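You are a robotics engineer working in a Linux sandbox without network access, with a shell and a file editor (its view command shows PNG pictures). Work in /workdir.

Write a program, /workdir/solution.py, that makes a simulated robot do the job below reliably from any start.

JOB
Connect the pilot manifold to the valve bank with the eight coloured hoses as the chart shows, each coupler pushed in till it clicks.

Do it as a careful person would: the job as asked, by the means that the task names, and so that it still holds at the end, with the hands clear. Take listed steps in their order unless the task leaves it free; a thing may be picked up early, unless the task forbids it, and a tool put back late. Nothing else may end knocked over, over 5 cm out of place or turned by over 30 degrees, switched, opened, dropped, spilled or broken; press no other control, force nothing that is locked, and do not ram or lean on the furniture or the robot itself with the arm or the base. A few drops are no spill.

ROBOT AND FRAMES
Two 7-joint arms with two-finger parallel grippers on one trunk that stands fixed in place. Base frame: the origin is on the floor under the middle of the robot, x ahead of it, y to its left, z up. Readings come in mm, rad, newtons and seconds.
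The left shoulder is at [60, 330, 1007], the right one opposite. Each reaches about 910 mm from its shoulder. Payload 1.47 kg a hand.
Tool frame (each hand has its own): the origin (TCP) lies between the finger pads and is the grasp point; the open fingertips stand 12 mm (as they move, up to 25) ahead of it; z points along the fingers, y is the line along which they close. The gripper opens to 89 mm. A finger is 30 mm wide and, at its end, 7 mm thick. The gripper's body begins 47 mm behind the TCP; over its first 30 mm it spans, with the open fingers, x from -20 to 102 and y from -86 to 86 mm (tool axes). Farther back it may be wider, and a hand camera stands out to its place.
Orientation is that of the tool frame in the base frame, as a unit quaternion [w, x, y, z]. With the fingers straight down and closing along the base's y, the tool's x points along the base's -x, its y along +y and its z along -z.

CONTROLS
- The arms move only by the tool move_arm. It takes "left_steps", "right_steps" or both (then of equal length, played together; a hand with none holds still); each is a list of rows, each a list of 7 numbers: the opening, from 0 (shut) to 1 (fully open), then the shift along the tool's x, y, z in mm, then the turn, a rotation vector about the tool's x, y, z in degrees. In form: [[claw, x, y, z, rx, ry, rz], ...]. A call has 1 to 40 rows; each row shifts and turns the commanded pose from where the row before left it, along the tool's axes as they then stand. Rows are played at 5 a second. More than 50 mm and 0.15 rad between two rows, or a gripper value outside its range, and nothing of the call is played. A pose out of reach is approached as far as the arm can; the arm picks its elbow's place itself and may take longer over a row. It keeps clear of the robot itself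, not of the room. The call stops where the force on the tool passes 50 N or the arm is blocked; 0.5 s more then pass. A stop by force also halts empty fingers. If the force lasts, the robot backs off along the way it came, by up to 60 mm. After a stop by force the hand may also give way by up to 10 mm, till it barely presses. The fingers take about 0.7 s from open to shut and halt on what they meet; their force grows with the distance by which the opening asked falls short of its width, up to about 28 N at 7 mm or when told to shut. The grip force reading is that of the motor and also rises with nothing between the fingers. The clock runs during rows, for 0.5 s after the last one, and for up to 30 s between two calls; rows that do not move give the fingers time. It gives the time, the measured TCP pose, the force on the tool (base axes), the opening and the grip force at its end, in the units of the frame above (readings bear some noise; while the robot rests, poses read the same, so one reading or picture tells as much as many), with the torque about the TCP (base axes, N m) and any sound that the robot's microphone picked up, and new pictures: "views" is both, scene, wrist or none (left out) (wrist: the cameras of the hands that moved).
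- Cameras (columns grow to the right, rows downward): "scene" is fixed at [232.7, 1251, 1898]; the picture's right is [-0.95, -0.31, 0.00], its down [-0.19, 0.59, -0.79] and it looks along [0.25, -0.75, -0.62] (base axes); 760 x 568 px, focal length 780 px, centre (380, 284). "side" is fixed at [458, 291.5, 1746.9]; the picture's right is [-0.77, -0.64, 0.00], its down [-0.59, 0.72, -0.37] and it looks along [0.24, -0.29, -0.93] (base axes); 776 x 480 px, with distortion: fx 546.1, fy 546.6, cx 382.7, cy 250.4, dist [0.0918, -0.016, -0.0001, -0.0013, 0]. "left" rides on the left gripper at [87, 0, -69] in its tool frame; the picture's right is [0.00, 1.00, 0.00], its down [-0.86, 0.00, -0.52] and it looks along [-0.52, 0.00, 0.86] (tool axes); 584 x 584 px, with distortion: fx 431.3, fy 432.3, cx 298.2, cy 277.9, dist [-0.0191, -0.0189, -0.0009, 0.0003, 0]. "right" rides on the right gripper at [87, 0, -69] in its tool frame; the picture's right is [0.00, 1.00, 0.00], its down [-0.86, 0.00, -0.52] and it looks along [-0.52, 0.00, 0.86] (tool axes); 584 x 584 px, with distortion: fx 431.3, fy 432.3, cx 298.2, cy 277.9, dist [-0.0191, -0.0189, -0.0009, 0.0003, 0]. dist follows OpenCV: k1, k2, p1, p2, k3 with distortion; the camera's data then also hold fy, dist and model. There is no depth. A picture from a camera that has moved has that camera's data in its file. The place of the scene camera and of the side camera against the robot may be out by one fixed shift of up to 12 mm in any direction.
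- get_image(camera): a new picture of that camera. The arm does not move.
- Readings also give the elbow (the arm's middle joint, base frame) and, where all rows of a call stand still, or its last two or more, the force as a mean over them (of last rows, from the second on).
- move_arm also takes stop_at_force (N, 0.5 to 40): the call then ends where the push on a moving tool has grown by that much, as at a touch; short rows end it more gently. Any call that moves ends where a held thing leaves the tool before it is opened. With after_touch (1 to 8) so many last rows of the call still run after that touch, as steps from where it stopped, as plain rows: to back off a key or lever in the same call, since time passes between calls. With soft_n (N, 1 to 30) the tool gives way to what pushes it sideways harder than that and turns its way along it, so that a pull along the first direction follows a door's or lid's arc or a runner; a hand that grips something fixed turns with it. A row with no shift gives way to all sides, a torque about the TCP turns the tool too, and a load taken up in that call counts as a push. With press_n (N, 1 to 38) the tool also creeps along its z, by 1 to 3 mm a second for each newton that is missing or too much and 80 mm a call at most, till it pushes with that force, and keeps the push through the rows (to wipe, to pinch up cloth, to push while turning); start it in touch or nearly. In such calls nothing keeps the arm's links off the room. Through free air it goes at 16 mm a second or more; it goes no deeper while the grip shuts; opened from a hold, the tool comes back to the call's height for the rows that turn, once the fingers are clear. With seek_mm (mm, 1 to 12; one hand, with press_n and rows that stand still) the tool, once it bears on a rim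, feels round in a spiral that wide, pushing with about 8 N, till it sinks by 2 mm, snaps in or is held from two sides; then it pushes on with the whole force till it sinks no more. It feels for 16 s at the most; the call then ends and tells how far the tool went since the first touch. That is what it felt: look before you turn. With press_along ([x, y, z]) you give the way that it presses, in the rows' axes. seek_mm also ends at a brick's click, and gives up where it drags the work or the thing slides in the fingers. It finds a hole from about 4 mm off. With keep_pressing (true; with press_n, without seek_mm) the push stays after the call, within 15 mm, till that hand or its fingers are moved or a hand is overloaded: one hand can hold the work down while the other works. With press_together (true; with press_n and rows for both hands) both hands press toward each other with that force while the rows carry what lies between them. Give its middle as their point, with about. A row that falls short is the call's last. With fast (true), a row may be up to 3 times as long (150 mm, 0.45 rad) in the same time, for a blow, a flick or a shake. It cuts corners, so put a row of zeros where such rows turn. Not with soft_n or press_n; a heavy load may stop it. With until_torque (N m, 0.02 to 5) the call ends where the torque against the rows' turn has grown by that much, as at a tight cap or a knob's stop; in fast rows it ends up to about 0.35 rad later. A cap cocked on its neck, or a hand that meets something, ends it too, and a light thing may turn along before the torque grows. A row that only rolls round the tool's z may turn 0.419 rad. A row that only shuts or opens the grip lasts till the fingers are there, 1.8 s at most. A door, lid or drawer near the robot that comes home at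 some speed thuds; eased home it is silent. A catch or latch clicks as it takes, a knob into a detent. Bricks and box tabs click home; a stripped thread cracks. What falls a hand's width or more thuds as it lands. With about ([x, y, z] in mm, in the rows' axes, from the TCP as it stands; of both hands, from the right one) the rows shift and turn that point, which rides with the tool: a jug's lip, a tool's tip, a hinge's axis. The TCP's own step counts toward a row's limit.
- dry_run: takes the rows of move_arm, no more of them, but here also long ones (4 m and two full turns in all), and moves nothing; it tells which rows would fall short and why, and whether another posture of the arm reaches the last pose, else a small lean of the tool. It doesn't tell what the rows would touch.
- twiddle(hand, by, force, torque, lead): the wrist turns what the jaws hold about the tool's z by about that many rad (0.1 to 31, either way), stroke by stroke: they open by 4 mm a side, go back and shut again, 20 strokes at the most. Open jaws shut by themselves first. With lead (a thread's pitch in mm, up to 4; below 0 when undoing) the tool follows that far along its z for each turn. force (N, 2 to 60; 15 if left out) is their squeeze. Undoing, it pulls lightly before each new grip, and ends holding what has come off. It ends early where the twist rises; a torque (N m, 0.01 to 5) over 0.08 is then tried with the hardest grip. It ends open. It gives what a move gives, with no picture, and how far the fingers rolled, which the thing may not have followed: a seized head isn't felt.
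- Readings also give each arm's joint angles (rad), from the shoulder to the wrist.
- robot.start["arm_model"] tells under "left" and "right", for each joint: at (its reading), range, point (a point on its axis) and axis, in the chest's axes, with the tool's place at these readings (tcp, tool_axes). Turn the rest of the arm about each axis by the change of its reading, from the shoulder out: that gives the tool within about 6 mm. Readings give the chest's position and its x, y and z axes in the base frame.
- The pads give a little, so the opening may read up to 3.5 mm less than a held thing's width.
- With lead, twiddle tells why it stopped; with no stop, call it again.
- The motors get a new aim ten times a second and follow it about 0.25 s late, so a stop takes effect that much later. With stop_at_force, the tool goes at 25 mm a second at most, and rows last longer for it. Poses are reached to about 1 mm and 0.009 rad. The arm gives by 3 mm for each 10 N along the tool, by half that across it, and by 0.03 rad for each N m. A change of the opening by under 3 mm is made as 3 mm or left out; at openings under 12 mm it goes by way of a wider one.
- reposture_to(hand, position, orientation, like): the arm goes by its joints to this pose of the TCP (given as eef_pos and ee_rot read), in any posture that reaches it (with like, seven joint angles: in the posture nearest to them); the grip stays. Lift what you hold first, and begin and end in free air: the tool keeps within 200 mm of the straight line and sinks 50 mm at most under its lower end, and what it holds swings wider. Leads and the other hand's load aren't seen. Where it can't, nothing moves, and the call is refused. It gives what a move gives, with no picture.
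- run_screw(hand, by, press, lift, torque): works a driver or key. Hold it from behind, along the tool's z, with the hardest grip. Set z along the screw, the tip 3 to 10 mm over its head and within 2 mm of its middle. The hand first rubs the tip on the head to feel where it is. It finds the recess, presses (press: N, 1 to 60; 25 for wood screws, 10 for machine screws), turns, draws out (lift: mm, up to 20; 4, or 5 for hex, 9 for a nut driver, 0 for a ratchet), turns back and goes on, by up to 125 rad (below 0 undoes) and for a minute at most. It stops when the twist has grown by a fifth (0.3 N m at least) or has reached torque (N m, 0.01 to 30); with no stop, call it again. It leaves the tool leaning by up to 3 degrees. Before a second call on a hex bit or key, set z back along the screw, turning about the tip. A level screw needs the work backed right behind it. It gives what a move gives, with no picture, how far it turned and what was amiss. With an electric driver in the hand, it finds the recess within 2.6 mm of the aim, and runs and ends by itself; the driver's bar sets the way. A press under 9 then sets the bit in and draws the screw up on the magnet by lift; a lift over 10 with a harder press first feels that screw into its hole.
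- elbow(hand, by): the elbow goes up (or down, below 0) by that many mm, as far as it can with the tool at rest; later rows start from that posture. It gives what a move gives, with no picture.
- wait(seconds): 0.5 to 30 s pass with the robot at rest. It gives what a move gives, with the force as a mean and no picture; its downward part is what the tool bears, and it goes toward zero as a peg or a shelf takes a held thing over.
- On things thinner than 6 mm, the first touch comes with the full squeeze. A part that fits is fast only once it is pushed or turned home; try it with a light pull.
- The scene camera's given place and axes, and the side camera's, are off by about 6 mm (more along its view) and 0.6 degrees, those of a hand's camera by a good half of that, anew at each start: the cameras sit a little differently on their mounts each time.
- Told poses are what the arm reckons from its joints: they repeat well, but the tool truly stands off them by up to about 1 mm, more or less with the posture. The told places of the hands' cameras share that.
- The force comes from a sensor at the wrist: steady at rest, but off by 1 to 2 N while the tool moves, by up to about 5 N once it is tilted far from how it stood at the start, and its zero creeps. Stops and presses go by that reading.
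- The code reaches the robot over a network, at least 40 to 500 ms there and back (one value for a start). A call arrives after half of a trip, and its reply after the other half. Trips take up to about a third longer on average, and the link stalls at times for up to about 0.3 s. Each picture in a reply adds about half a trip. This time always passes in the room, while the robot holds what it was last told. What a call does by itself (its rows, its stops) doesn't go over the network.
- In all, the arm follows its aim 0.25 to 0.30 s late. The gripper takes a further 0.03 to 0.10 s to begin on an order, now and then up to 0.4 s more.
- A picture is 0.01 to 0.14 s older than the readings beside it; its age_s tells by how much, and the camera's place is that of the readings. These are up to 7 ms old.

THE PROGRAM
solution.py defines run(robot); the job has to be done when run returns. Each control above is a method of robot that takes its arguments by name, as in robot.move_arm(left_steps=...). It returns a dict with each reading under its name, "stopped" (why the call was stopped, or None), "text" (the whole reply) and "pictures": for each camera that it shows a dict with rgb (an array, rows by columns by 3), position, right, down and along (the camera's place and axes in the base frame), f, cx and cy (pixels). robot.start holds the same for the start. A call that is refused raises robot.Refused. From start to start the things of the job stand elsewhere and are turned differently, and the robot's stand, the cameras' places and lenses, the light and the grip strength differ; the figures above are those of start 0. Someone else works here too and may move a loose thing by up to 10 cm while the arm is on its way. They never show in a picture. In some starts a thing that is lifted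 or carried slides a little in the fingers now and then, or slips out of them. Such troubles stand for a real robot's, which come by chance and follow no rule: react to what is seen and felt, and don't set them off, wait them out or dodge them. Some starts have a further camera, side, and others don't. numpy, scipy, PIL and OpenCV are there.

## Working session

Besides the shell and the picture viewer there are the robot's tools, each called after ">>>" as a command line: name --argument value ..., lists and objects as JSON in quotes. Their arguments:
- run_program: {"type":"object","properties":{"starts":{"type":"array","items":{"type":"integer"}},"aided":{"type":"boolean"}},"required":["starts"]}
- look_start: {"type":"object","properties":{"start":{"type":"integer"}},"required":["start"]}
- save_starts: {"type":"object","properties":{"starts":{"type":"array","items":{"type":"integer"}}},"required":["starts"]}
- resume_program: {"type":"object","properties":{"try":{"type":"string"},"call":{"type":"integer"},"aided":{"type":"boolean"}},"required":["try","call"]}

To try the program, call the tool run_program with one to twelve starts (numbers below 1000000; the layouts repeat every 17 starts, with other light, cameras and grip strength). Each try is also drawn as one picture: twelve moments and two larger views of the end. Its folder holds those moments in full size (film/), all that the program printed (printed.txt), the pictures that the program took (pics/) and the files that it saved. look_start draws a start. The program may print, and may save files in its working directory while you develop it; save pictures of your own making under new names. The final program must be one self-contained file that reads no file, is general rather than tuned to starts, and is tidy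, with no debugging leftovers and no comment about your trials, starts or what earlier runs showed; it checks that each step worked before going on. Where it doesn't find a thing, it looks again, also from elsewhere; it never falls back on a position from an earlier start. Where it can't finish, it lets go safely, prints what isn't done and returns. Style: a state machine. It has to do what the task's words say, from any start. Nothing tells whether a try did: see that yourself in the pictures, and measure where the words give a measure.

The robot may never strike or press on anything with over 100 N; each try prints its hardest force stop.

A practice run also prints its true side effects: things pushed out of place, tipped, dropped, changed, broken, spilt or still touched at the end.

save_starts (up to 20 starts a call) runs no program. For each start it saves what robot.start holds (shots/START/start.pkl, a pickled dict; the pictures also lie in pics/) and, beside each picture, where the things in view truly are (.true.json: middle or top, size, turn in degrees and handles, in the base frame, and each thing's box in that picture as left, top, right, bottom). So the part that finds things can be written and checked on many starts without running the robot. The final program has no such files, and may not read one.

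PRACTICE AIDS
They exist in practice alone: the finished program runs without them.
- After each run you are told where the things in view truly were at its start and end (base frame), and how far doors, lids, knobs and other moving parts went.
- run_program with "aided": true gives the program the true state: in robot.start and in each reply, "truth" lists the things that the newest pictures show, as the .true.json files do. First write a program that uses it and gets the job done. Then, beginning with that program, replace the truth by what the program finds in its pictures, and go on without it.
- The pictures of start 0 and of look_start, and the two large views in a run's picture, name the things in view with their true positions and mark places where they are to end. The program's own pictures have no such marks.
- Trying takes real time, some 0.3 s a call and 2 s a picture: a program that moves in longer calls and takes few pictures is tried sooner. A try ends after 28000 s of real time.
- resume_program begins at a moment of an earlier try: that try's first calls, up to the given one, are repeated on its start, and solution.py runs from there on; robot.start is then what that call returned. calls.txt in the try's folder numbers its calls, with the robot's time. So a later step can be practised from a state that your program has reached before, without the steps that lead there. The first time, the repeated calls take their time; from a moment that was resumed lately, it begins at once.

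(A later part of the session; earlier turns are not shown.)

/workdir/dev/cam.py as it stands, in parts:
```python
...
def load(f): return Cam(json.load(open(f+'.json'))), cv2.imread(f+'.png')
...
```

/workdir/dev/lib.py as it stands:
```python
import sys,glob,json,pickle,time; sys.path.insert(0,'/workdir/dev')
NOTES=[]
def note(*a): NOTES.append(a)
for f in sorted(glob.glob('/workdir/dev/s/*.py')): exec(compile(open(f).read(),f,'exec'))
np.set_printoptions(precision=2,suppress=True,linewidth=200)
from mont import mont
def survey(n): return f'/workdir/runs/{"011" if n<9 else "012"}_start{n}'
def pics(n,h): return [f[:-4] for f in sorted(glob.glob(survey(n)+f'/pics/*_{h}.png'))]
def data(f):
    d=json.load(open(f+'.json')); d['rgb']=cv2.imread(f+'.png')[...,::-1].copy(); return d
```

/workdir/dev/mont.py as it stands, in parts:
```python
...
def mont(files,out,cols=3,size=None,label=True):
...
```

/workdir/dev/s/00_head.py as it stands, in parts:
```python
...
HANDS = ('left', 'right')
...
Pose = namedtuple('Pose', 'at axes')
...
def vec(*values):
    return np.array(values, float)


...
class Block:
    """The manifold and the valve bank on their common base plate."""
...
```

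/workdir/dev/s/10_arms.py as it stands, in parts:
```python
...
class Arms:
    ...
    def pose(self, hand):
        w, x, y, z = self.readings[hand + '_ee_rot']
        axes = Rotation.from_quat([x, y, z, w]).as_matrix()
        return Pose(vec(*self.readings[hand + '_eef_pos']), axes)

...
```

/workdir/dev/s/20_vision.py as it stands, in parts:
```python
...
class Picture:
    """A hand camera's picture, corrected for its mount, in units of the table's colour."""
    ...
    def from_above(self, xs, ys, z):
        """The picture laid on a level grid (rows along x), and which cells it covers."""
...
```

>>> run_program --starts '[0,1,3,5,8,12]' --aided true

```text
start 0: the program ran to its end; ended at 1451 s after 632 calls; force stops 0; side effects: none; picture: runs/016_start0/film.png
truly, at the start (base frame, mm): red pilot hose middle [794.0, 72.0, 743.0]; red coupler middle [801.0, 319.0, 747.0], turned -9.0 degrees; red coupler middle [796.0, -175.0, 747.0], turned -4.0 degrees; blue pilot hose middle [611.0, -121.0, 743.0]; blue coupler middle [601.0, 127.0, 747.0], turned 2.0 degrees; blue coupler middle [622.0, -369.0, 747.0], turned 2.0 degrees; yellow pilot hose middle [862.0, 36.0, 743.0]; yellow coupler middle [871.0, 284.0, 747.0], turned -2.0 degrees; yellow coupler middle [854.0, -212.0, 747.0], turned -2.0 degrees; green pilot hose middle [539.0, -106.0, 743.0]; green coupler middle [539.0, 142.0, 747.0], turned 0.0 degrees; green coupler middle [538.0, -355.0, 747.0], turned 0.0 degrees; orange pilot hose middle [630.0, 45.0, 743.0]; orange coupler middle [630.0, 293.0, 747.0], turned 0.0 degrees; orange coupler middle [630.0, -203.0, 747.0], turned 0.0 degrees; white pilot hose middle [769.0, -42.0, 745.0]
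truly, at the end (base frame, mm): red pilot hose middle [734.0, 66.0, 927.0]; red coupler middle [724.0, 171.0, 803.0], turned 14.0 degrees; red coupler middle [727.0, -33.0, 803.0], turned -160.0 degrees; blue pilot hose middle [700.0, 26.0, 929.0]; blue coupler middle [724.0, 125.0, 803.0], turned 32.0 degrees; blue coupler middle [677.0, -79.0, 803.0], turned -135.0 degrees; yellow pilot hose middle [730.0, -26.0, 929.0]; yellow coupler middle [724.0, 79.0, 803.0], turned 16.0 degrees; yellow coupler middle [727.0, -125.0, 803.0], turned -160.0 degrees; green pilot hose middle [710.0, -68.0, 928.0]; green coupler middle [724.0, 33.0, 803.0], turned 32.0 degrees; green coupler middle [677.0, -171.0, 803.0], turned -137.0 degrees; orange pilot hose middle [664.0, 70.0, 927.0]; orange coupler middle [680.0, 171.0, 803.0], turned 9.0 degrees; orange coupler middle [677.0, -33.0, 803.0], turned -158.0 degrees; white pilot hose middle [788.0, -218.0, 760.0]
lift: the coupler slipped in the right hand
gauge: a coupler sits askew in the fingers
shift_grips: the coupler does not stand in its port before the right hand
catch: the free coupler does not hang still before the hand
catch: the free coupler does not hang still before the hand
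catch: the free coupler does not hang still before the hand
gauge: a coupler sits askew in the fingers
recover: stopped in row 7 (left hand): the held thing left the tool; the commanded pose is now the measured one
catch: the free coupler does not hang still before the hand
recover: reposture_to was refused: it found no way there; nothing moved
recover: reposture_to was refused: it found no way there; nothing moved
recover: reposture_to was refused: it found no way there; nothing moved
recover: reposture_to was refused: it found no way there; nothing moved
recover: reposture_to was refused: it found no way there; nothing moved
recover: reposture_to was refused: it found no way there; nothing moved
recover: reposture_to was refused: it found no way there; nothing moved
recover: reposture_to was refused: it found no way there; nothing moved
recover: reposture_to was refused: it found no way there; nothing moved
recover: reposture_to was refused: it found no way there; nothing moved
Not done: the white hose from port 6 to STEER A.

start 1: the program ran to its end; ended at 1197 s after 483 calls; force stops 0; side effects: ph white hose a on the floor; ph white hose b on the floor; picture: runs/016_start1/film.png
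truly, at the start (base frame, mm): red pilot hose middle [782.0, 29.0, 745.0]; red coupler middle [767.0, 276.0, 747.0], turned 5.0 degrees; red coupler middle [799.0, -219.0, 747.0], turned 4.0 degrees; blue pilot hose middle [613.0, -30.0, 743.0]; blue coupler middle [601.0, 218.0, 747.0], turned 3.0 degrees; blue coupler middle [625.0, -279.0, 747.0], turned 3.0 degrees; yellow pilot hose middle [884.0, -14.0, 743.0]; yellow coupler middle [871.0, 234.0, 747.0], turned 3.0 degrees; yellow coupler middle [897.0, -262.0, 747.0], turned 3.0 degrees; green pilot hose middle [541.0, -71.0, 743.0]; green coupler middle [536.0, 177.0, 747.0], turned 2.0 degrees; green coupler middle [549.0, -320.0, 747.0], turned 1.0 degrees; orange pilot hose middle [633.0, 48.0, 743.0]; orange coupler middle [636.0, 296.0, 747.0], turned -1.0 degrees; orange coupler middle [631.0, -201.0, 747.0], turned -1.0 degrees; white pilot hose middle [836.0, -48.0, 743.0]
truly, at the end (base frame, mm): red pilot hose middle [738.0, 67.0, 927.0]; red coupler middle [724.0, 171.0, 803.0], turned 13.0 degrees; red coupler middle [727.0, -33.0, 803.0], turned -160.0 degrees; blue pilot hose middle [706.0, 25.0, 929.0]; blue coupler middle [724.0, 125.0, 803.0], turned -2.0 degrees; blue coupler middle [677.0, -79.0, 803.0], turned -111.0 degrees; yellow pilot hose middle [734.0, -27.0, 929.0]; yellow coupler middle [724.0, 79.0, 803.0], turned -4.0 degrees; yellow coupler middle [727.0, -125.0, 803.0], turned -157.0 degrees; green pilot hose middle [719.0, -70.0, 926.0]; green coupler middle [724.0, 33.0, 803.0], turned 36.0 degrees; green coupler middle [677.0, -171.0, 803.0], turned -141.0 degrees; orange pilot hose middle [684.0, 71.0, 929.0]; orange coupler middle [680.0, 171.0, 803.0], turned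 14.0 degrees; orange coupler middle [677.0, -33.0, 803.0], turned -159.0 degrees; white pilot hose middle [396.0, -570.0, 9.0]
gauge: a coupler sits askew in the fingers
recover: reposture_to was refused: it found no way there; nothing moved
gauge: a coupler sits askew in the fingers
recover: stopped in row 7 (left hand): the held thing left the tool; the commanded pose is now the measured one
Not done: the white hose from port 6 to STEER A.

start 3: the program ran to its end; ended at 1137 s after 582 calls; force stops 0; side effects: ph white hose a is still touched; picture: runs/016_start3/film.png
truly, at the start (base frame, mm): red pilot hose middle [801.0, 41.0, 743.0]; red coupler middle [799.0, 290.0, 747.0], turned 0.0 degrees; red coupler middle [804.0, -207.0, 747.0], turned 0.0 degrees; blue pilot hose middle [609.0, -98.0, 743.0]; blue coupler middle [595.0, 150.0, 747.0], turned 3.0 degrees; blue coupler middle [624.0, -346.0, 747.0], turned 3.0 degrees; yellow pilot hose middle [852.0, 35.0, 743.0]; yellow coupler middle [840.0, 283.0, 747.0], turned 3.0 degrees; yellow coupler middle [865.0, -213.0, 747.0], turned 3.0 degrees; green pilot hose middle [543.0, -41.0, 743.0]; green coupler middle [535.0, 207.0, 747.0], turned 2.0 degrees; green coupler middle [552.0, -289.0, 747.0], turned 2.0 degrees; orange pilot hose middle [637.0, 72.0, 743.0]; orange coupler middle [646.0, 320.0, 747.0], turned -2.0 degrees; orange coupler middle [628.0, -176.0, 747.0], turned -2.0 degrees; white pilot hose middle [832.0, -53.0, 743.0]
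truly, at the end (base frame, mm): red pilot hose middle [736.0, 66.0, 927.0]; red coupler middle [724.0, 171.0, 803.0], turned 11.0 degrees; red coupler middle [727.0, -33.0, 803.0], turned -164.0 degrees; blue pilot hose middle [703.0, 26.0, 929.0]; blue coupler middle [724.0, 125.0, 803.0], turned 35.0 degrees; blue coupler middle [677.0, -79.0, 803.0], turned -142.0 degrees; yellow pilot hose middle [732.0, -26.0, 929.0]; yellow coupler middle [724.0, 79.0, 803.0], turned 10.0 degrees; yellow coupler middle [727.0, -125.0, 803.0], turned -159.0 degrees; green pilot hose middle [716.0, -68.0, 927.0]; green coupler middle [724.0, 33.0, 803.0], turned 29.0 degrees; green coupler middle [677.0, -171.0, 803.0], turned -140.0 degrees; orange pilot hose middle [683.0, 71.0, 929.0]; orange coupler middle [680.0, 171.0, 803.0], turned 10.0 degrees; orange coupler middle [677.0, -33.0, 803.0], turned -157.0 degrees; white pilot hose middle [606.0, 231.0, 892.0]
gauge: a coupler sits askew in the fingers
recover: reposture_to was refused: it found no way there; nothing moved
gauge: a coupler sits askew in the fingers
gauge: a coupler sits askew in the fingers
gauge: a coupler sits askew in the fingers
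recover: reposture_to was refused: it found no way there; nothing moved
recover: reposture_to was refused: it found no way there; nothing moved
recover: reposture_to was refused: it found no way there; nothing moved
recover: reposture_to was refused: it found no way there; nothing moved
recover: reposture_to was refused: it found no way there; nothing moved
recover: reposture_to was refused: it found no way there; nothing moved
gauge: a coupler sits askew in the fingers
recover: reposture_to was refused: it found no way there; nothing moved
finish: reposture_to was refused: it found no way there; nothing moved
Not done: the white hose from port 6 to STEER A.

start 5: the program ran to its end; ended at 1680 s after 727 calls; force stops 0; side effects: ph white hose a on the floor; ph white hose b on the floor; picture: runs/016_start5/film.png
truly, at the start (base frame, mm): red pilot hose middle [779.0, 84.0, 743.0]; red coupler middle [757.0, 330.0, 747.0], turned -1.0 degrees; red coupler middle [801.0, -161.0, 747.0], turned -1.0 degrees; blue pilot hose middle [619.0, -121.0, 743.0]; blue coupler middle [636.0, 127.0, 747.0], turned -7.0 degrees; blue coupler middle [621.0, -370.0, 747.0], turned 3.0 degrees; yellow pilot hose middle [852.0, 56.0, 744.0]; yellow coupler middle [866.0, 304.0, 747.0], turned -2.0 degrees; yellow coupler middle [836.0, -190.0, 747.0], turned 3.0 degrees; green pilot hose middle [588.0, -33.0, 743.0]; green coupler middle [605.0, 214.0, 747.0], turned -11.0 degrees; green coupler middle [576.0, -282.0, 747.0], turned -4.0 degrees; orange pilot hose middle [642.0, 101.0, 743.0]; orange coupler middle [660.0, 349.0, 747.0], turned -4.0 degrees; orange coupler middle [624.0, -147.0, 747.0], turned -3.0 degrees; white pilot hose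 middle [852.0, -60.0, 744.0]
truly, at the end (base frame, mm): red pilot hose middle [739.0, 68.0, 928.0]; red coupler middle [724.0, 171.0, 803.0], turned -27.0 degrees; red coupler middle [727.0, -33.0, 803.0], turned -104.0 degrees; blue pilot hose middle [703.0, 25.0, 929.0]; blue coupler middle [724.0, 125.0, 803.0], turned -9.0 degrees; blue coupler middle [677.0, -79.0, 803.0], turned -108.0 degrees; yellow pilot hose middle [735.0, -37.0, 927.0]; yellow coupler middle [724.0, 79.0, 803.0], turned -19.0 degrees; yellow coupler middle [727.0, -125.0, 803.0], turned -110.0 degrees; green pilot hose middle [717.0, -69.0, 927.0]; green coupler middle [724.0, 33.0, 803.0], turned 34.0 degrees; green coupler middle [677.0, -171.0, 803.0], turned -143.0 degrees; orange pilot hose middle [683.0, 71.0, 929.0]; orange coupler middle [680.0, 171.0, 803.0], turned 11.0 degrees; orange coupler middle [677.0, -33.0, 803.0], turned -161.0 degrees; white pilot hose middle [420.0, 578.0, 15.0]
gauge: a coupler sits askew in the fingers
recover: reposture_to was refused: it found no way there; nothing moved
catch: the free coupler does not hang still before the hand
catch: the free coupler does not hang still before the hand
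bring: reposture_to was refused: it found no way there; nothing moved
catch: the free coupler does not hang still before the hand
catch: the free coupler does not hang still before the hand
catch: the free coupler does not hang still before the hand
catch: the free coupler does not hang still before the hand
catch: the free coupler does not hang still before the hand
catch: the free coupler does not hang still before the hand
catch: the free coupler does not hang still before the hand
catch: the free coupler does not hang still before the hand
gauge: a coupler sits askew in the fingers
catch: the free coupler does not hang still before the hand
recover: reposture_to was refused: it found no way there; nothing moved
recover: reposture_to was refused: it found no way there; nothing moved
Not done: the white hose from port 6 to STEER A.

start 8: the program ran to its end; ended at 1055 s after 504 calls; force stops 0; side effects: none; picture: runs/016_start8/film.png
truly, at the start (base frame, mm): red pilot hose middle [794.0, 63.0, 745.0]; red coupler middle [743.0, 304.0, 747.0], turned 5.0 degrees; red coupler middle [816.0, -179.0, 747.0], turned -11.0 degrees; blue pilot hose middle [588.0, -65.0, 743.0]; blue coupler middle [594.0, 183.0, 747.0], turned -1.0 degrees; blue coupler middle [583.0, -314.0, 747.0], turned -1.0 degrees; yellow pilot hose middle [883.0, -66.0, 743.0]; yellow coupler middle [899.0, 182.0, 747.0], turned -4.0 degrees; yellow coupler middle [868.0, -314.0, 747.0], turned -4.0 degrees; green pilot hose middle [538.0, -27.0, 743.0]; green coupler middle [544.0, 221.0, 747.0], turned -1.0 degrees; green coupler middle [532.0, -276.0, 747.0], turned -1.0 degrees; orange pilot hose middle [624.0, 24.0, 743.0]; orange coupler middle [629.0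, 273.0, 747.0], turned -1.0 degrees; orange coupler middle [619.0, -224.0, 747.0], turned -1.0 degrees; white pilot hose middle [771.0, -150.0, 743.0]
truly, at the end (base frame, mm): red pilot hose middle [736.0, 67.0, 927.0]; red coupler middle [724.0, 171.0, 803.0], turned 14.0 degrees; red coupler middle [727.0, -33.0, 803.0], turned -152.0 degrees; blue pilot hose middle [704.0, 25.0, 929.0]; blue coupler middle [724.0, 125.0, 803.0], turned 32.0 degrees; blue coupler middle [677.0, -79.0, 803.0], turned -135.0 degrees; yellow pilot hose middle [732.0, -24.0, 929.0]; yellow coupler middle [724.0, 79.0, 803.0], turned 35.0 degrees; yellow coupler middle [727.0, -125.0, 803.0], turned -135.0 degrees; green pilot hose middle [717.0, -68.0, 927.0]; green coupler middle [724.0, 33.0, 803.0], turned 32.0 degrees; green coupler middle [677.0, -171.0, 803.0], turned -137.0 degrees; orange pilot hose middle [684.0, 71.0, 929.0]; orange coupler middle [680.0, 171.0, 803.0], turned 11.0 degrees; orange coupler middle [677.0, -33.0, 803.0], turned -153.0 degrees; white pilot hose middle [768.0, 399.0, 747.0]
gauge: a coupler sits askew in the fingers
Not done: the white hose from port 6 to STEER A.

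start 12: the program ran to its end; ended at 1107 s after 570 calls; force stops 0; side effects: none; picture: runs/016_start12/film.png
truly, at the start (base frame, mm): red pilot hose middle [781.0, 54.0, 745.0]; red coupler middle [755.0, 301.0, 747.0], turned 2.0 degrees; red coupler middle [797.0, -193.0, 747.0], turned 0.0 degrees; blue pilot hose middle [610.0, -62.0, 743.0]; blue coupler middle [598.0, 187.0, 747.0], turned 3.0 degrees; blue coupler middle [622.0, -310.0, 747.0], turned 3.0 degrees; yellow pilot hose middle [843.0, 111.0, 743.0]; yellow coupler middle [818.0, 358.0, 747.0], turned 6.0 degrees; yellow coupler middle [866.0, -137.0, 747.0], turned 6.0 degrees; green pilot hose middle [545.0, -63.0, 743.0]; green coupler middle [542.0, 185.0, 747.0], turned 1.0 degrees; green coupler middle [549.0, -312.0, 747.0], turned 1.0 degrees; orange pilot hose middle [628.0, 52.0, 743.0]; orange coupler middle [632.0, 300.0, 747.0], turned -1.0 degrees; orange coupler middle [624.0, -197.0, 747.0], turned -1.0 degrees; white pilot hose middle [828.0, 21.0, 743.0]
truly, at the end (base frame, mm): red pilot hose middle [741.0, 65.0, 927.0]; red coupler middle [724.0, 171.0, 803.0], turned 8.0 degrees; red coupler middle [727.0, -33.0, 803.0], turned -150.0 degrees; blue pilot hose middle [718.0, 22.0, 927.0]; blue coupler middle [724.0, 125.0, 803.0], turned 13.0 degrees; blue coupler middle [677.0, -79.0, 803.0], turned -117.0 degrees; yellow pilot hose middle [740.0, -25.0, 928.0]; yellow coupler middle [724.0, 79.0, 803.0], turned 16.0 degrees; yellow coupler middle [727.0, -125.0, 803.0], turned -157.0 degrees; green pilot hose middle [720.0, -76.0, 925.0]; green coupler middle [724.0, 33.0, 803.0], turned 31.0 degrees; green coupler middle [677.0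, -171.0, 803.0], turned -135.0 degrees; orange pilot hose middle [685.0, 71.0, 929.0]; orange coupler middle [680.0, 171.0, 803.0], turned 10.0 degrees; orange coupler middle [677.0, -33.0, 803.0], turned -153.0 degrees; white pilot hose middle [822.0, 312.0, 749.0]
bring: the coupler slipped in the right hand
recover: reposture_to was refused: it found no way there; nothing moved
recover: reposture_to was refused: it found no way there; nothing moved
gauge: a coupler sits askew in the fingers
recover: reposture_to was refused: it found no way there; nothing moved
recover: reposture_to was refused: it found no way there; nothing moved
recover: reposture_to was refused: it found no way there; nothing moved
recover: reposture_to was refused: it found no way there; nothing moved
recover: reposture_to was refused: it found no way there; nothing moved
catch: the free coupler does not hang still before the hand
catch: the free coupler does not hang still before the hand
catch: the free coupler does not hang still before the hand
catch: the free coupler does not hang still before the hand
recover: reposture_to was refused: it found no way there; nothing moved
recover: reposture_to was refused: it found no way there; nothing moved
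recover: reposture_to was refused: it found no way there; nothing moved
recover: reposture_to was refused: it found no way there; nothing moved
recover: reposture_to was refused: it found no way there; nothing moved
recover: reposture_to was refused: it found no way there; nothing moved
recover: reposture_to was refused: it found no way there; nothing moved
recover: reposture_to was refused: it found no way there; nothing moved
recover: reposture_to was refused: it found no way there; nothing moved
recover: reposture_to was refused: it found no way there; nothing moved
recover: reposture_to was refused: it found no way there; nothing moved
recover: reposture_to was refused: it found no way there; nothing moved
Not done: the white hose from port 6 to STEER A.
```

```bash
cd /workdir; for s in 0 1 3 5 8 12; do echo "== $s"; awk '/STATE/{c=$3} /^   (held|hanging)/{print c, $0}' runs/016_start$s/log.txt | sed -E 's/  +/ /g; s/world.*//; s/ -?0\. / /' | awk '{if($2=="hanging") printf "\n%s H%s", $1, $NF; else {$1="";$2=""; printf " |%s", $0}}'; echo; done
```

```text
== 0

red H0.52 |  left [-7.6 24.4] -0.57 0.36 |  right [-4.1 17.1] 0.14 0.2
yellow H0.52 |  left [-7.7 24.5] -0.53 0.37 |  right [-5. 16.2] -0.57 0.21
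green H0.37 |  left [-7. 18.3] 0.34 0.15 |  right [-4.6 21.8] 0.81 0.26
purple H0.43 |  left [-7.3 23.9] -0.61 0.28 |  right [-4.6 16. ] -0.27 0.14
blue H0.42 |  left [-6.8 17.8] -0.33 0.17 |  right [-4.7 21.5] 0.95 0.29
teal H0.41 |  left [-5.9 18. ] -0.55 -0.19 |  right [-5. 21.5] 0.68 0.29
teal H0.4 |  left [-7.5 18.9] -0.9 0.2 |  right [-4.7 21.3] 0.89 0.29
teal H-0.17
teal H-0.02
teal H-0.62
teal H0.43 |  left [-5.6 23.1] -2.49 0.3 |  right [-5.5 16.7] -0.53 0.19
orange H0.42 |  left [-6.8 23.8] 0.06 0.34 |  right [-1.9 11.8] 5.9 0.1
white H0.43 |  left [-4.1 28.7] 0.38 -0.14 |  right [12. 13.] 8.86 -0.07
white H-0.45
== 1

red H0.49 |  left [-4.9 23.1] -0.57 0.35 |  right [-5.6 18.2] -0.33 0.16
yellow H0.52 |  left [-5.7 23.5] -0.51 0.38 |  right [-4.4 17.6] 1.09 0.2
green H0.37 |  left [-3.4 16. ] 0.49 0.15 |  right [-5.2 22.9] 1.83 0.25
purple H0.41 |  left [-5.3 23.4] 0.14 0.3 |  right [-4. 16.7] 0.77 0.07
blue H0.4 |  left [-5.4 18.1] -0.71 0.24 |  right [-5.4 26.1] -4.41 0.3
teal H0.45 |  left [-4. 27.2] 1.15 0.39 |  right [-3.9 15.4] 0.4 0.08
orange H0.47 |  left [-5. 23.4] 0.17 0.38 |  right [-6.1 18.3] -0.3 0.21
white H0.42 |  left [-2.7 23.1] 0.63 -0.15 |  right [13.2 14.6] -1.69 -0.07
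white H0.33 |  left [-1.9 27. ] 0.14 -0.18 |  right [11.4 15.1] 2.05 -0.06
== 3

red H0.48 |  left [-5.8 22.9] 0.43 0.31 |  right [-5. 20.3] -1.21 0.27
yellow H0.49 |  left [-7.3 23.4] 0.25 0.34 |  right [-5.3 18.8] -0.61 0.28
green H0.36 |  left [-6.8 16.2] -1.63 0.13 |  right [-5.1 22.6] 0.29 0.29
purple H0.41 |  left [-4.5 22.5] -0.39 0.25 |  right [-6. 18.2] -1.41 0.17
blue H0.41 |  left [-5.9 19.2] 0.34 0.18 |  right [-6. 23.] -0.7 0.32
teal H0.39 |  left [-6.1 16.5] -0.11 0.15 |  right [-5.8 22.6] -0.34 0.32
orange H0.5 |  left [-4.9 22.9] 1.11 0.34 |  right [-3.7 17.1] -0.56 0.21
white H0.48 |  left [-3.3 18. ] 2.78 -0.04 |  right [11.2 21.4] 1.4 0.05
white H0.45 |  left [-3.3 17.8] 1.94 -0.1 |  right [-1.6 16.8] 1.54 0.02
white H0.43 |  left [ 1.3 25.7] 16.47 0.01 |  right [ 7.4 17.9] 2.05 -0.12
white H0.51 |  left [ 1.4 27.1] 12.84 0.05 |  right [-4.4 16.7] 1.29 -0.02
white H0.46 |  left [ 0.3 27. ] 12.08 0.02 |  right [-4.5 17. ] -1.04 0.02
== 5

red H0.47 |  left [-3.5 26.6] -1.58 0.37 |  right [-3.8 16.4] 0.46 0.15
yellow H0.52 |  left [-5.1 23.1] 0.44 0.35 |  right [-5.3 16.7] -1.13 -0.05
yellow H0.48 |  left [-4.5 25.8] -5.06 0.37 |  right [-5.6 18.2] 0.23 0.2
green H0.35 |  left [-5.1 17. ] 0.16 0.12 |  right [-6.7 24.3] 2.42 0.19
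purple H0.37 |  left [-5. 23.1] 0.05 0.25 |  right [-5. 18.9] 0.64 0.13
blue H-0.51
blue H0.41 |  left [-5. 16.9] 0.32 0.16 |  right [-6. 27.1] -3.17 0.32
teal H-0.33
teal H0.35 |  left [-6. 18.2] -1.1 0.15 |  right [-5.1 28.5] 0.73 0.27
orange H0.47 |  left [-4.5 22.9] 0.94 0.35 |  right [-4.2 18.9] 0.83 0.21
white H0.44
white H-0.12
white H0.04
white H-0.13
white H0.19
white H0.02
white H0.19
white H-0.14
white H0.18
white H0.2 |  left [-2. 23.6] 4.01 -0.14 |  right [-2. 14.8] 1.15 -0.2
white H-0.15
== 8

red H0.47 |  left [-5.2 23.3] -0.23 0.33 |  right [-5.8 17.4] -0.77 0.18
yellow H0.47 |  left [-5.5 17.9] 1.27 0.27 |  right [-6.1 23.7] 1.37 0.34
green H0.36 |  left [-5.5 17.4] -0.13 0.19 |  right [-5.7 23.3] 0.85 0.26
purple H0.41 |  left [-5.5 23.4] 0.55 0.25 |  right [-6.1 16.7] -0.29 0.1
blue H0.41 |  left [-4.5 17.6] 2.08 0.21 |  right [-5.1 23. ] -0.1 0.3
teal H0.37 |  left [-6. 18.7] -0.98 0.21 |  right [-5.6 23.4] 0.69 0.26
orange H0.5 |  left [-5.3 23. ] 0.15 0.37 |  right [-5.6 17. ] 0.02 0.18
white H0.31 |  left [-5. 15.7] -3.33 -0.14 |  right [-2.9 22.8] 0.85 -0.17
== 12

red H0.48 |  left [-4.8 23. ] 1.43 0.27 |  right [-5.7 17.9] -0.13 0.16
yellow H0.49 |  left [-6. 23.9] 1.31 0.31 |  right [-4.9 17.3] -1.4 0.2
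green H0.39 |  left [-4.8 16.1] 1.28 0.12 |  right [-6.7 23.6] 2.27 0.26
purple H0.39 |  left [-5.5 23.3] 0.71 0.24 |  right [-5.8 17.7] -0.3 0.13
blue H0.41 |  left [-3.9 16.9] 1.13 0.16 |  right [-5.5 27.6] -1.41 0.35
teal H0.32
teal H0.36 |  left [-6.1 17.3] -41.0 0.15 |  right [-4.9 16.8] 6.36 0.11
teal H-0.02
teal H-0.0
teal H-0.03
teal H0.45 |  left [-3.6 14.8] 1.69 0.07 |  right [-4.9 22.6] 1.27 0.23
orange H0.47 |  left [-5.2 23.5] 1.67 0.31 |  right [-4.8 17.8] -0.47 0.15
white H-0.12
```

```bash
cd /workdir && ls runs/016_start8/pics | tail -24 | tr '\n' ' '; grep -n -E 'PIC' runs/016_start8/log.txt | tail -22 | cut -c1-60; cat dev/mont.py
```

```text
521_left.json 521_left.png 530_left.json 530_left.png 530_right.json 530_right.png 531_left.json 531_left.png 532_left.json 532_left.png 533_left.json 533_left.png 543_left.json 543_left.png 543_right.json 543_right.png 544_left.json 544_left.png 545_left.json 545_left.png 554_left.json 554_left.png 554_right.json 554_right.png 727:#438 move t=908.5 | l [692.9 476.  816.1] F[-0.1 -0.4  0
730:#439 move t=915.7 | l [695.3 464.5 816.2] F[-0.2  0.3  0
741:#445 move t=926.2 | l [ 620.3  300.1 1129.8] F[-0.5  0.3
747:#446 move t=930.9 | l [693.2 464.6 815.3] F[-0.5  0.1 -0
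750:#447 move t=936.2 | l [659.7 472.  932.2] F[-0.8  0.1 -0
755:#448 move t=937.6 | l [659.7 471.4 931.7] F[-0.3  0.1  0
771:#457 move t=950.5 | l [ 620.9  299.7 1130.2] F[-0.4  0.7
777:#458 move t=955.7 | l [692.  482.5 817.7] F[0.  0.2 0.1]
780:#459 move t=959.8 | l [698.6 444.1 815.4] F[-0.5  0.3 -0
783:#460 move t=965.9 | l [660.  458.  930.1] F[-0.5  0.6 -0
800:#469 move t=979.8 | l [ 620.1  300.7 1130.1] F[-0.3  0.5
806:#470 move t=984.4 | l [695.2 462.2 816.2] F[-0.5  0.3  0
810:#471 move t=990.3 | l [660.5 471.6 930.4] F[ 0.  -0.2 -0
814:#472 move t=992.5 | l [659.4 472.9 931.2] F[ 0.1 -0.1  0
831:#481 move t=1005.4 | l [ 620.1  300.1 1129.9] F[-0.6  0.
837:#482 move t=1010.2 | l [696.3 463.8 816.9] F[-0.7  0.3  
840:#483 move t=1015.4 | l [658.9 472.1 930.2] F[-0.2 -0.4  
844:#484 move t=1016.9 | l [658.9 471.8 930.1] F[-0.2 -0.1 -
860:#493 move t=1029.8 | l [ 620.9  300.1 1130.3] F[-0.4  0.
866:#494 move t=1034.8 | l [691.2 476.7 815.5] F[ 0.1 -0.3 -
869:#495 move t=1041.0 | l [660.2 469.4 930.7] F[-0.6  0.1  
887:#504 move t=1055.1 | l [ 619.7  300.1 1130.5] F[-0.1  0.
import sys,cv2,numpy as np
def mont(files,out,cols=3,size=None,label=True):
    ims=[]
    for f in files:
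        im=cv2.imread(f) if isinstance(f,str) else f
        if size: im=cv2.resize(im,size,interpolation=cv2.INTER_AREA)
        im=im.copy()
        if label and isinstance(f,str): cv2.putText(im,f.split('/')[-1][:-4],(5,18),0,0.6,(0,255,255),2)
        ims.append(im)
    h=max(i.shape[0] for i in ims); w=max(i.shape[1] for i in ims)
    ims=[cv2.copyMakeBorder(i,0,h-i.shape[0],0,w-i.shape[1],0) for i in ims]
    while len(ims)%cols: ims.append(ims[0]*0)
    cv2.imwrite(out,np.vstack([np.hstack(ims[i:i+cols]) for i in range(0,len(ims),cols)]))
if __name__=='__main__':
    out,cols,s=sys.argv[1],int(sys.argv[2]),int(sys.argv[3])
    mont(sys.argv[4:],out,cols,(s,s) if s else None)
```

```bash
cd /workdir && cat >> dev/lib.py <<'EOF'

import re,os
def picmap(run):
    """call number in log.txt -> picture prefix"""
    ns=[int(l[1:].split()[0]) for l in open(run+'/log.txt') if l.startswith('#') and ' PIC' in l]
    ps=sorted({int(os.path.basename(f).split('_')[0]) for f in glob.glob(run+'/pics/*.png')}-{0})
    assert len(ns)==len(ps),(len(ns),len(ps))
    return {n:f'{run}/pics/{p:03d}' for n,p in zip(ns,ps)}
def replies(run): return {r['n']:r for r in map(json.loads,open(run+'/replies.jsonl'))}
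def states(run):
    """call number -> (state, colour)"""
    out={}; s=None
    for l in open(run+'/log.txt'):
        if l.startswith('   STATE'): s=tuple(l.split()[1:3])
        elif l.startswith('#'): out[int(l[1:].split()[0])]=s
    return out
def posof(r,h):
    w,x,y,z=r[h+'_ee_rot']; return Pose(vec(*r[h+'_eef_pos']),Rotation.from_quat([x,y,z,w]).as_matrix())
def truth(r,c): return [t for t in (r.get('truth') or []) if t['name']==c+' coupler']
EOF
cat > /tmp/a.py <<'EOF'
import sys; sys.path.insert(0,'/workdir/dev')
from lib import *
fs=[]
for s,c in ((8,'orange'),(8,'white'),(1,'white')):
    run=f'runs/016_start{s}'; pm=picmap(run); st=states(run)
    n=[n for n in pm if st[n]==('gauge',c)][0]; fs+=[pm[n]+'_left.png',pm[n]+'_right.png']
mont(fs[0::2]+fs[1::2],'/tmp/m.png',3,(500,500))
EOF
python3 /tmp/a.py
```

```text
(no output)
```

View /tmp/m.png

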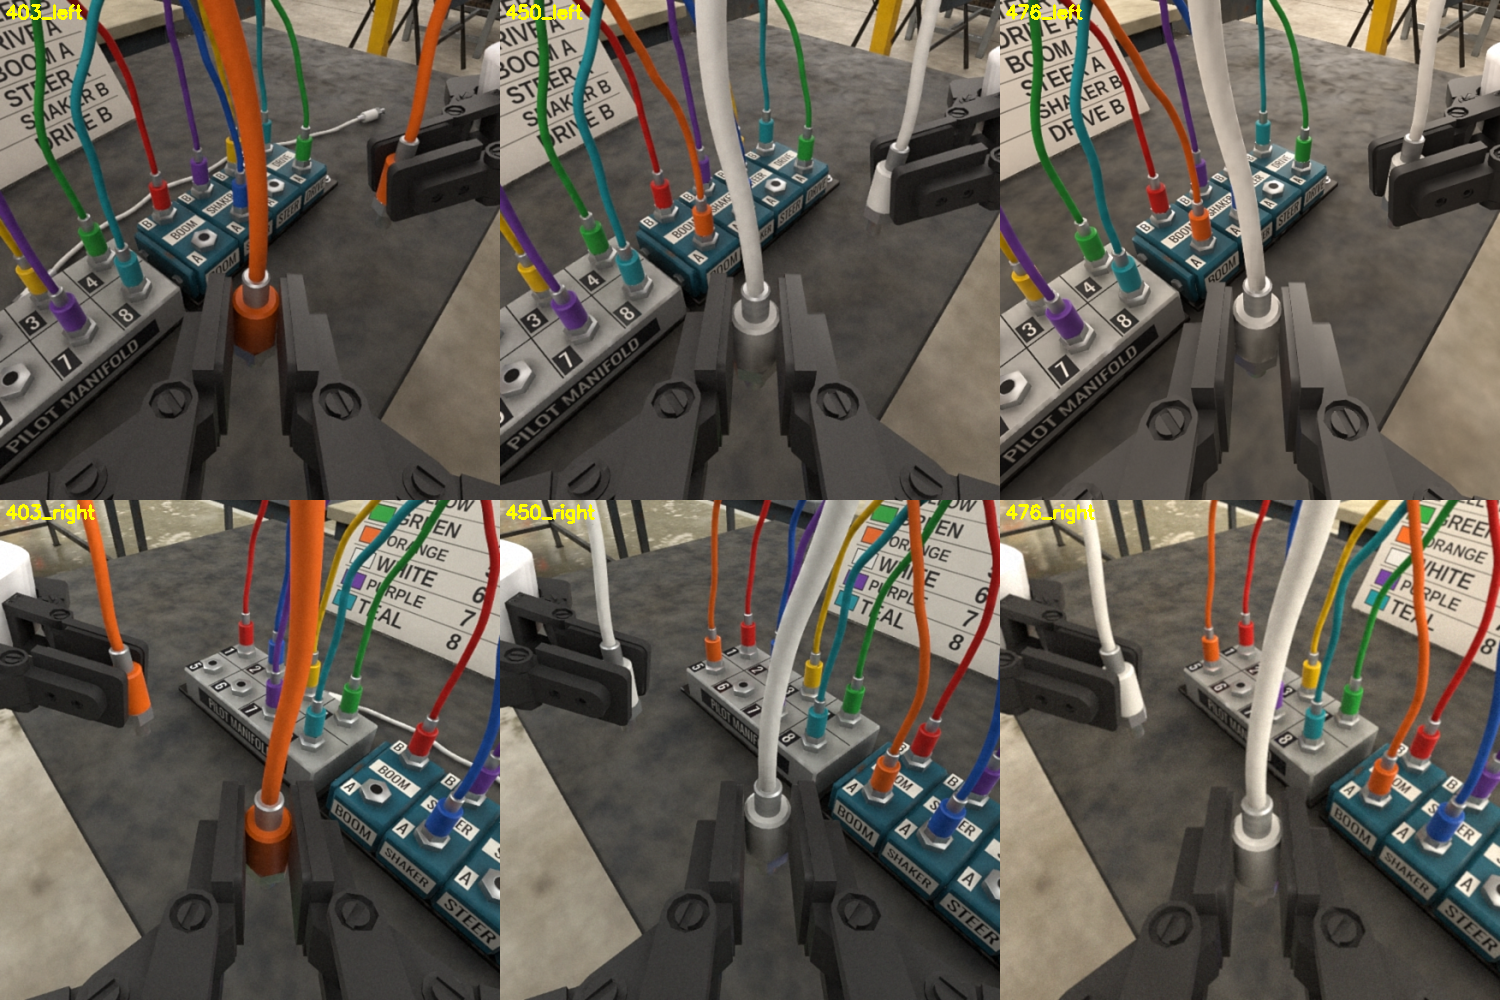

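```bash
cd /workdir && cat > dev/seg.sh <<'EOF'
#!/bin/bash
# log lines between two call numbers
awk -v a=$2 -v b=$3 '/^#/{n=substr($1,2)+0} n>=a && n<=b' $1/log.txt | sed -E 's/  +/ /g; s/\.0([],])/\1/g; s/; the commanded pose.*one//; s/STOP stopped in/STOP/' | cut -c1-${4:-200}
EOF
chmod +x dev/seg.sh; for s in 0 1 3 5 8 12; do echo "== $s"; awk '/^#/{n=$1} /STATE/{c=$3} /TROUBLE/{print n, c, $2,$3,$4,$5,$6}' runs/016_start$s/log.txt | uniq | tr '\n' ';'; echo; done
```

```text
== 0
#235 blue the coupler slipped in the;#323 teal a coupler sits askew in;#362 teal the coupler does not stand;#386 teal the free coupler does not;#404 teal the free coupler does not;#422 teal the free coupler does not;#553 white a coupler sits askew in;#556 white stopped in row 7 (left;#598 white the free coupler does not;#600 white reposture_to was refused: it found;#602 white reposture_to was refused: it found;#604 white reposture_to was refused: it found;#606 white reposture_to was refused: it found;#608 white reposture_to was refused: it found;#610 white reposture_to was refused: it found;#612 white reposture_to was refused: it found;#614 white reposture_to was refused: it found;#616 white reposture_to was refused: it found;#618 white reposture_to was refused: it found;
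== 1
#423 white a coupler sits askew in;#427 white reposture_to was refused: it found;#451 white a coupler sits askew in;#453 white stopped in row 7 (left;
== 3
#428 white a coupler sits askew in;#432 white reposture_to was refused: it found;#457 white a coupler sits askew in;#494 white a coupler sits askew in;#531 white a coupler sits askew in;#535 white reposture_to was refused: it found;#537 white reposture_to was refused: it found;#539 white reposture_to was refused: it found;#541 white reposture_to was refused: it found;#543 white reposture_to was refused: it found;#545 white reposture_to was refused: it found;#569 white a coupler sits askew in;#573 white reposture_to was refused: it found;
== 5
#104 yellow a coupler sits askew in;#108 yellow reposture_to was refused: it found;#266 blue the free coupler does not;#342 teal the free coupler does not;#477 white reposture_to was refused: it found;#494 white the free coupler does not;#512 white the free coupler does not;#530 white the free coupler does not;#559 white the free coupler does not;#577 white the free coupler does not;#595 white the free coupler does not;#624 white the free coupler does not;#642 white the free coupler does not;#667 white a coupler sits askew in;#716 white the free coupler does not;#719 white reposture_to was refused: it found;#722 white reposture_to was refused: it found;
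== 8
#405 white a coupler sits askew in;
== 12
#292 teal the coupler slipped in the;#296 teal reposture_to was refused: it found;#298 teal reposture_to was refused: it found;#320 teal a coupler sits askew in;#324 teal reposture_to was refused: it found;#326 teal reposture_to was refused: it found;#328 teal reposture_to was refused: it found;#330 teal reposture_to was refused: it found;#332 teal reposture_to was refused: it found;#349 teal the free coupler does not;#367 teal the free coupler does not;#385 teal the free coupler does not;#523 white the free coupler does not;#525 white reposture_to was refused: it found;#527 white reposture_to was refused: it found;#529 white reposture_to was refused: it found;#531 white reposture_to was refused: it found;#533 white reposture_to was refused: it found;#535 white reposture_to was refused: it found;#537 white reposture_to was refused: it found;#539 white reposture_to was refused: it found;#541 white reposture_to was refused: it found;#543 white reposture_to was refused: it found;#545 white reposture_to was refused: it found;#547 white reposture_to was refused: it found;
```

```bash
cd /workdir && dev/seg.sh runs/016_start0 314 424 150 | grep -v -E '^#[0-9]+ get_|STATE (recover|next)' | sed -E 's/ F\[[^]]*\]//g' | awk '!/^#[0-9]+ (repo|move).*g[0-9.]+$/ || NR<62'
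```

```text
 STATE catch teal
#315 move t=655.0 | l [ 567.5 -193.2 851.2] g89.0 PIC 
#316 move t=657.2 | l [ 561. -251. 871.1] g89.0 PIC 
 hanging [ 633.7 -268.8 861.7] [ -2.3 -16.2 54.9] 0.41
#317 move t=659.4 | l [ 622.3 -259.2 873.9] g88.3
#318 move t=660.9 | l [ 622.2 -259.4 874.6] g16.3
 STATE bring teal
#319 move t=664.4 | l [540.1 64.9 901.5] g16.3 | r [ 569.4 -139.1 1170.8] g16.6
#320 repo t=665.8 | r [ 563.9 -143.7 1079.8] g16.3
#321 repo t=667.3 | r [ 559.8 -146.4 990.4] g16.6
#322 repo t=669.4 | r [ 554.4 -150.9 900.1] g16.6
 STATE gauge teal
#323 move t=671.0 | l [540.1 64.8 900.9] g16.3 | r [540.2 -64.6 901.2] g16.6 PIC 
 held left [-5.9 -0. 18. ] -0.55 -0.19 world [550.4 52.6 890.7]
 held right [-5. 0. 21.5] 0.68 0.29 world [552.8 -49.6 891.1]
 TROUBLE a coupler sits askew in the fingers
#324 move t=672.6 | l [540.2 64.8 900.7] g33.9
#325 move t=675.4 | l [561.3 339.9 951.6] g33.9
#326 move t=678.3 | r [ 560.8 -340. 949.9] g16.6
#327 repo t=680.3 | r [ 580.5 -383.6 1039.3] g16.3
#328 repo t=684.4 | r [ 600.3 -427. 1130.2] g16.3
#329 repo t=686.0 | r [ 619.9 -470.3 1220.2] g16.3
 STATE hang teal
#330 repo t=687.4 | l [554.7 276.2 943.8] g33.9
#331 repo t=688.8 | l [547.5 213. 936.8] g33.9
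#332 repo t=690.3 | l [540.9 150.5 930.4] g33.9
#333 move t=693.7 | l [ 537.6 -191.2 866.1] g89.0
#334 move t=695.2 | r [ 619.6 -470.2 1232.7] g16.3
#335 move t=703.8 | r [ 620.6 -469.9 1256.9] g16.3
#336 move t=708.9 | r [ 584.9 -330.6 1329.9] g16.3
 STATE catch teal
#340 move t=711.7 | l [ 568.1 -193.7 851.8] g89.0 PIC 
#341 move t=713.9 | l [ 561. -250.3 870.1] g89.0 PIC 
 hanging [ 612.9 -289.9 857.5] [-2.8 7.2 56.8] 0.4
#342 move t=715.9 | l [ 601.5 -276.6 866.2] g89.0
#343 move t=717.4 | l [ 601.4 -276.5 865.9] g16.3
 STATE bring teal
#344 move t=721.2 | l [539.3 63.9 901.2] g16.3 | r [ 569.2 -139.1 1171.1] g16.3
#345 repo t=723.5 | r [ 564.1 -142.7 1081.3] g16.3
#346 repo t=725.0 | r [ 559.7 -147. 991.3] g16.3
#347 repo t=727.0 | r [ 555.5 -149.5 901.4] g16.6
 STATE gauge teal
#348 move t=728.5 | l [539.4 64.6 900. ] g16.3 | r [539.4 -65.2 899.9] g16.6 PIC 
 held left [-7.5 0. 18.9] -0.9 0.2 world [550. 51.9 888.2]
 held right [-4.7 -0. 21.3] 0.89 0.29 world [552. -50.2 890.1]
 STATE line_up teal
#349 repo t=731.2 | r [ 553. -137. 886.4] g16.3
#350 repo t=733.3 | r [ 567.2 -208.1 872.3] g16.3
#351 repo t=735.2 | r [ 580.4 -279.7 857.9] g16.3
#352 move t=738.5 | l [664.7 38.1 859.8] g16.0 | r [ 721.9 -190.2 858.9] g16.3 PIC 
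 port left 1 [-0.1 -0.1 0. ]
 port right 1 [ 0.5 -0.4 0. ]
#353 move t=740.8 | l [663.6 37.6 831.1] g16.0 | r [ 723.5 -192.2 829.5] g16.3 PIC 
 STATE enter teal
#354 move t=742.3 | l [664.4 37.7 816.3] g16.0
 entered left [ 0.4 0.2 -0.3]
#355 move t=743.6 STOP TOUCH | r [ 722.9 -191.4 825.5] g16.3
 entered right [-0.1 0.3 10.4]
#356 move t=761.7 | r [ 721.3 -191.9 815.3] g16.3
 sought right [-1.7 -0.2 0.2]
 STATE shift_grips teal
 TROUBLE the coupler does not stand in its port before the right hand
 STATE hang teal
 STATE catch teal
#385 move t=820.6 | r [534.3 220.7 850.6] g89.0 PIC 
#386 move t=822.9 | r [593.6 224.4 870.5] g89.0 PIC 
 hanging [608.3 272.4 855.8] [ 1.1 1.7 57.3] -0.17
 TROUBLE the free coupler does not hang still before the hand
 STATE hang teal
 STATE catch teal
#403 move t=862.3 | r [534.5 220.8 850.6] g88.3 PIC 
#404 move t=864.5 | r [592.9 223.7 870.5] g88.3 PIC 
 hanging [603.6 287.2 855.6] [ 1.7 -1.4 57.3] -0.02
 TROUBLE the free coupler does not hang still before the hand
 STATE hang teal
 STATE catch teal
#421 move t=909.0 | r [534.8 220.9 850.8] g89.0 PIC 
#422 move t=911.2 | r [592.8 223.7 870.8] g89.0 PIC 
 hanging [612.3 295.3 850.6] [ -5.3 -13.3 55.5] -0.62
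 TROUBLE the free coupler does not hang still before the hand
```

```bash
cd /workdir && cat > dev/show.py <<'EOF'
import sys; sys.path.insert(0,'/workdir/dev')
from lib import *
# show.py cols size run:n[:cam] ...
fs=[]
for a in sys.argv[3:]:
    run,n,*cam=a.split(':'); run='/workdir/runs/'+run.replace('s','_start'); pm=picmap(run)
    for f in sorted(glob.glob(pm[int(n)]+'_'+(cam[0] if cam else '*')+'.png')):
        im=cv2.imread(f); s=int(sys.argv[2]); im=cv2.resize(im,(s,s),interpolation=cv2.INTER_AREA); cv2.putText(im,a+' '+f.split('_')[-1][:-4],(5,18),0,0.55,(0,255,255),2); fs.append(im)
mont(fs,'/tmp/m.png',int(sys.argv[1]))
EOF
python3 dev/show.py 4 400 016s0:323 016s0:385 016s0:386 016s0:404 016s0:422 016s5:266 016s5:342
```

```text
(no output)
```

View /tmp/m.png

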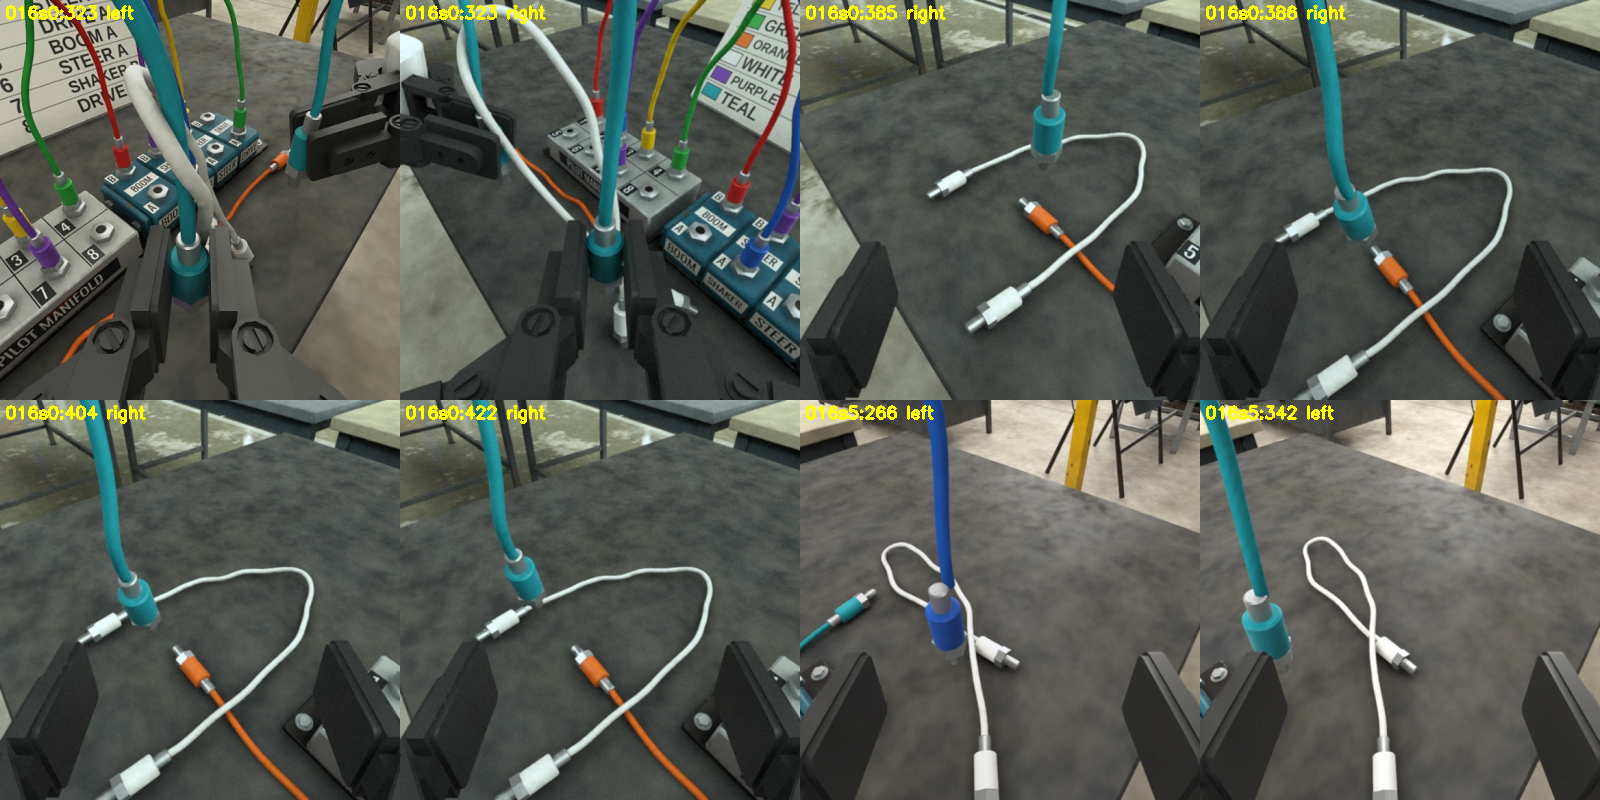

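```bash
cd /workdir && cat > dev/maps.py <<'EOF'
import sys; sys.path.insert(0,'/workdir/dev')
from lib import *
# maps.py cols scale run[:n,n..] : overhead maps at the lookouts
ims=[]
for a in sys.argv[3:]:
    run,*ns=a.split(':'); run='/workdir/runs/'+run.replace('s','_start'); pm=picmap(run); st=states(run)
    b,mounts,grey=pickle.load(open(run+'/cal.pkl','rb')); block=Block(*b)
    allv=[n for n in pm if st[n][0] in('find','finish')]
    if ns: use=[n for n in allv if str(n) in ns[0].split(',') or st[n][1] in ns[0].split(',')]
    else: use=[n for i,n in enumerate(allv) if i==0 or st[n][1]!=st[allv[i-1]][1]]
    for n in use:
        P=[Picture(data(pm[n]+'_'+h),mounts[h],grey[h]) for h in HANDS]
        xs,ys=np.arange(470.,1000),np.arange(-660.,660)
        (l,sl),(r,sr)=[p.from_above(xs,ys,block.table+5) for p in P]
        im=np.where((ys>0)[None,:,None],l*sl[...,None],r*sr[...,None])
        im=np.clip(im[::-1,::-1,::-1]*80,0,255).astype(np.uint8); k=float(sys.argv[2]); im=cv2.resize(im,None,fx=k,fy=k,interpolation=cv2.INTER_AREA)
        cv2.putText(im,f'{a.split(":")[0]} #{n} {st[n][1]}',(5,16),0,0.55,(0,255,255),2); ims.append(im)
mont(ims,'/tmp/m.png',int(sys.argv[1]))
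EOF
python3 dev/maps.py 4 0.36 016s0 016s5 016s12
```

```text
(no output)
```

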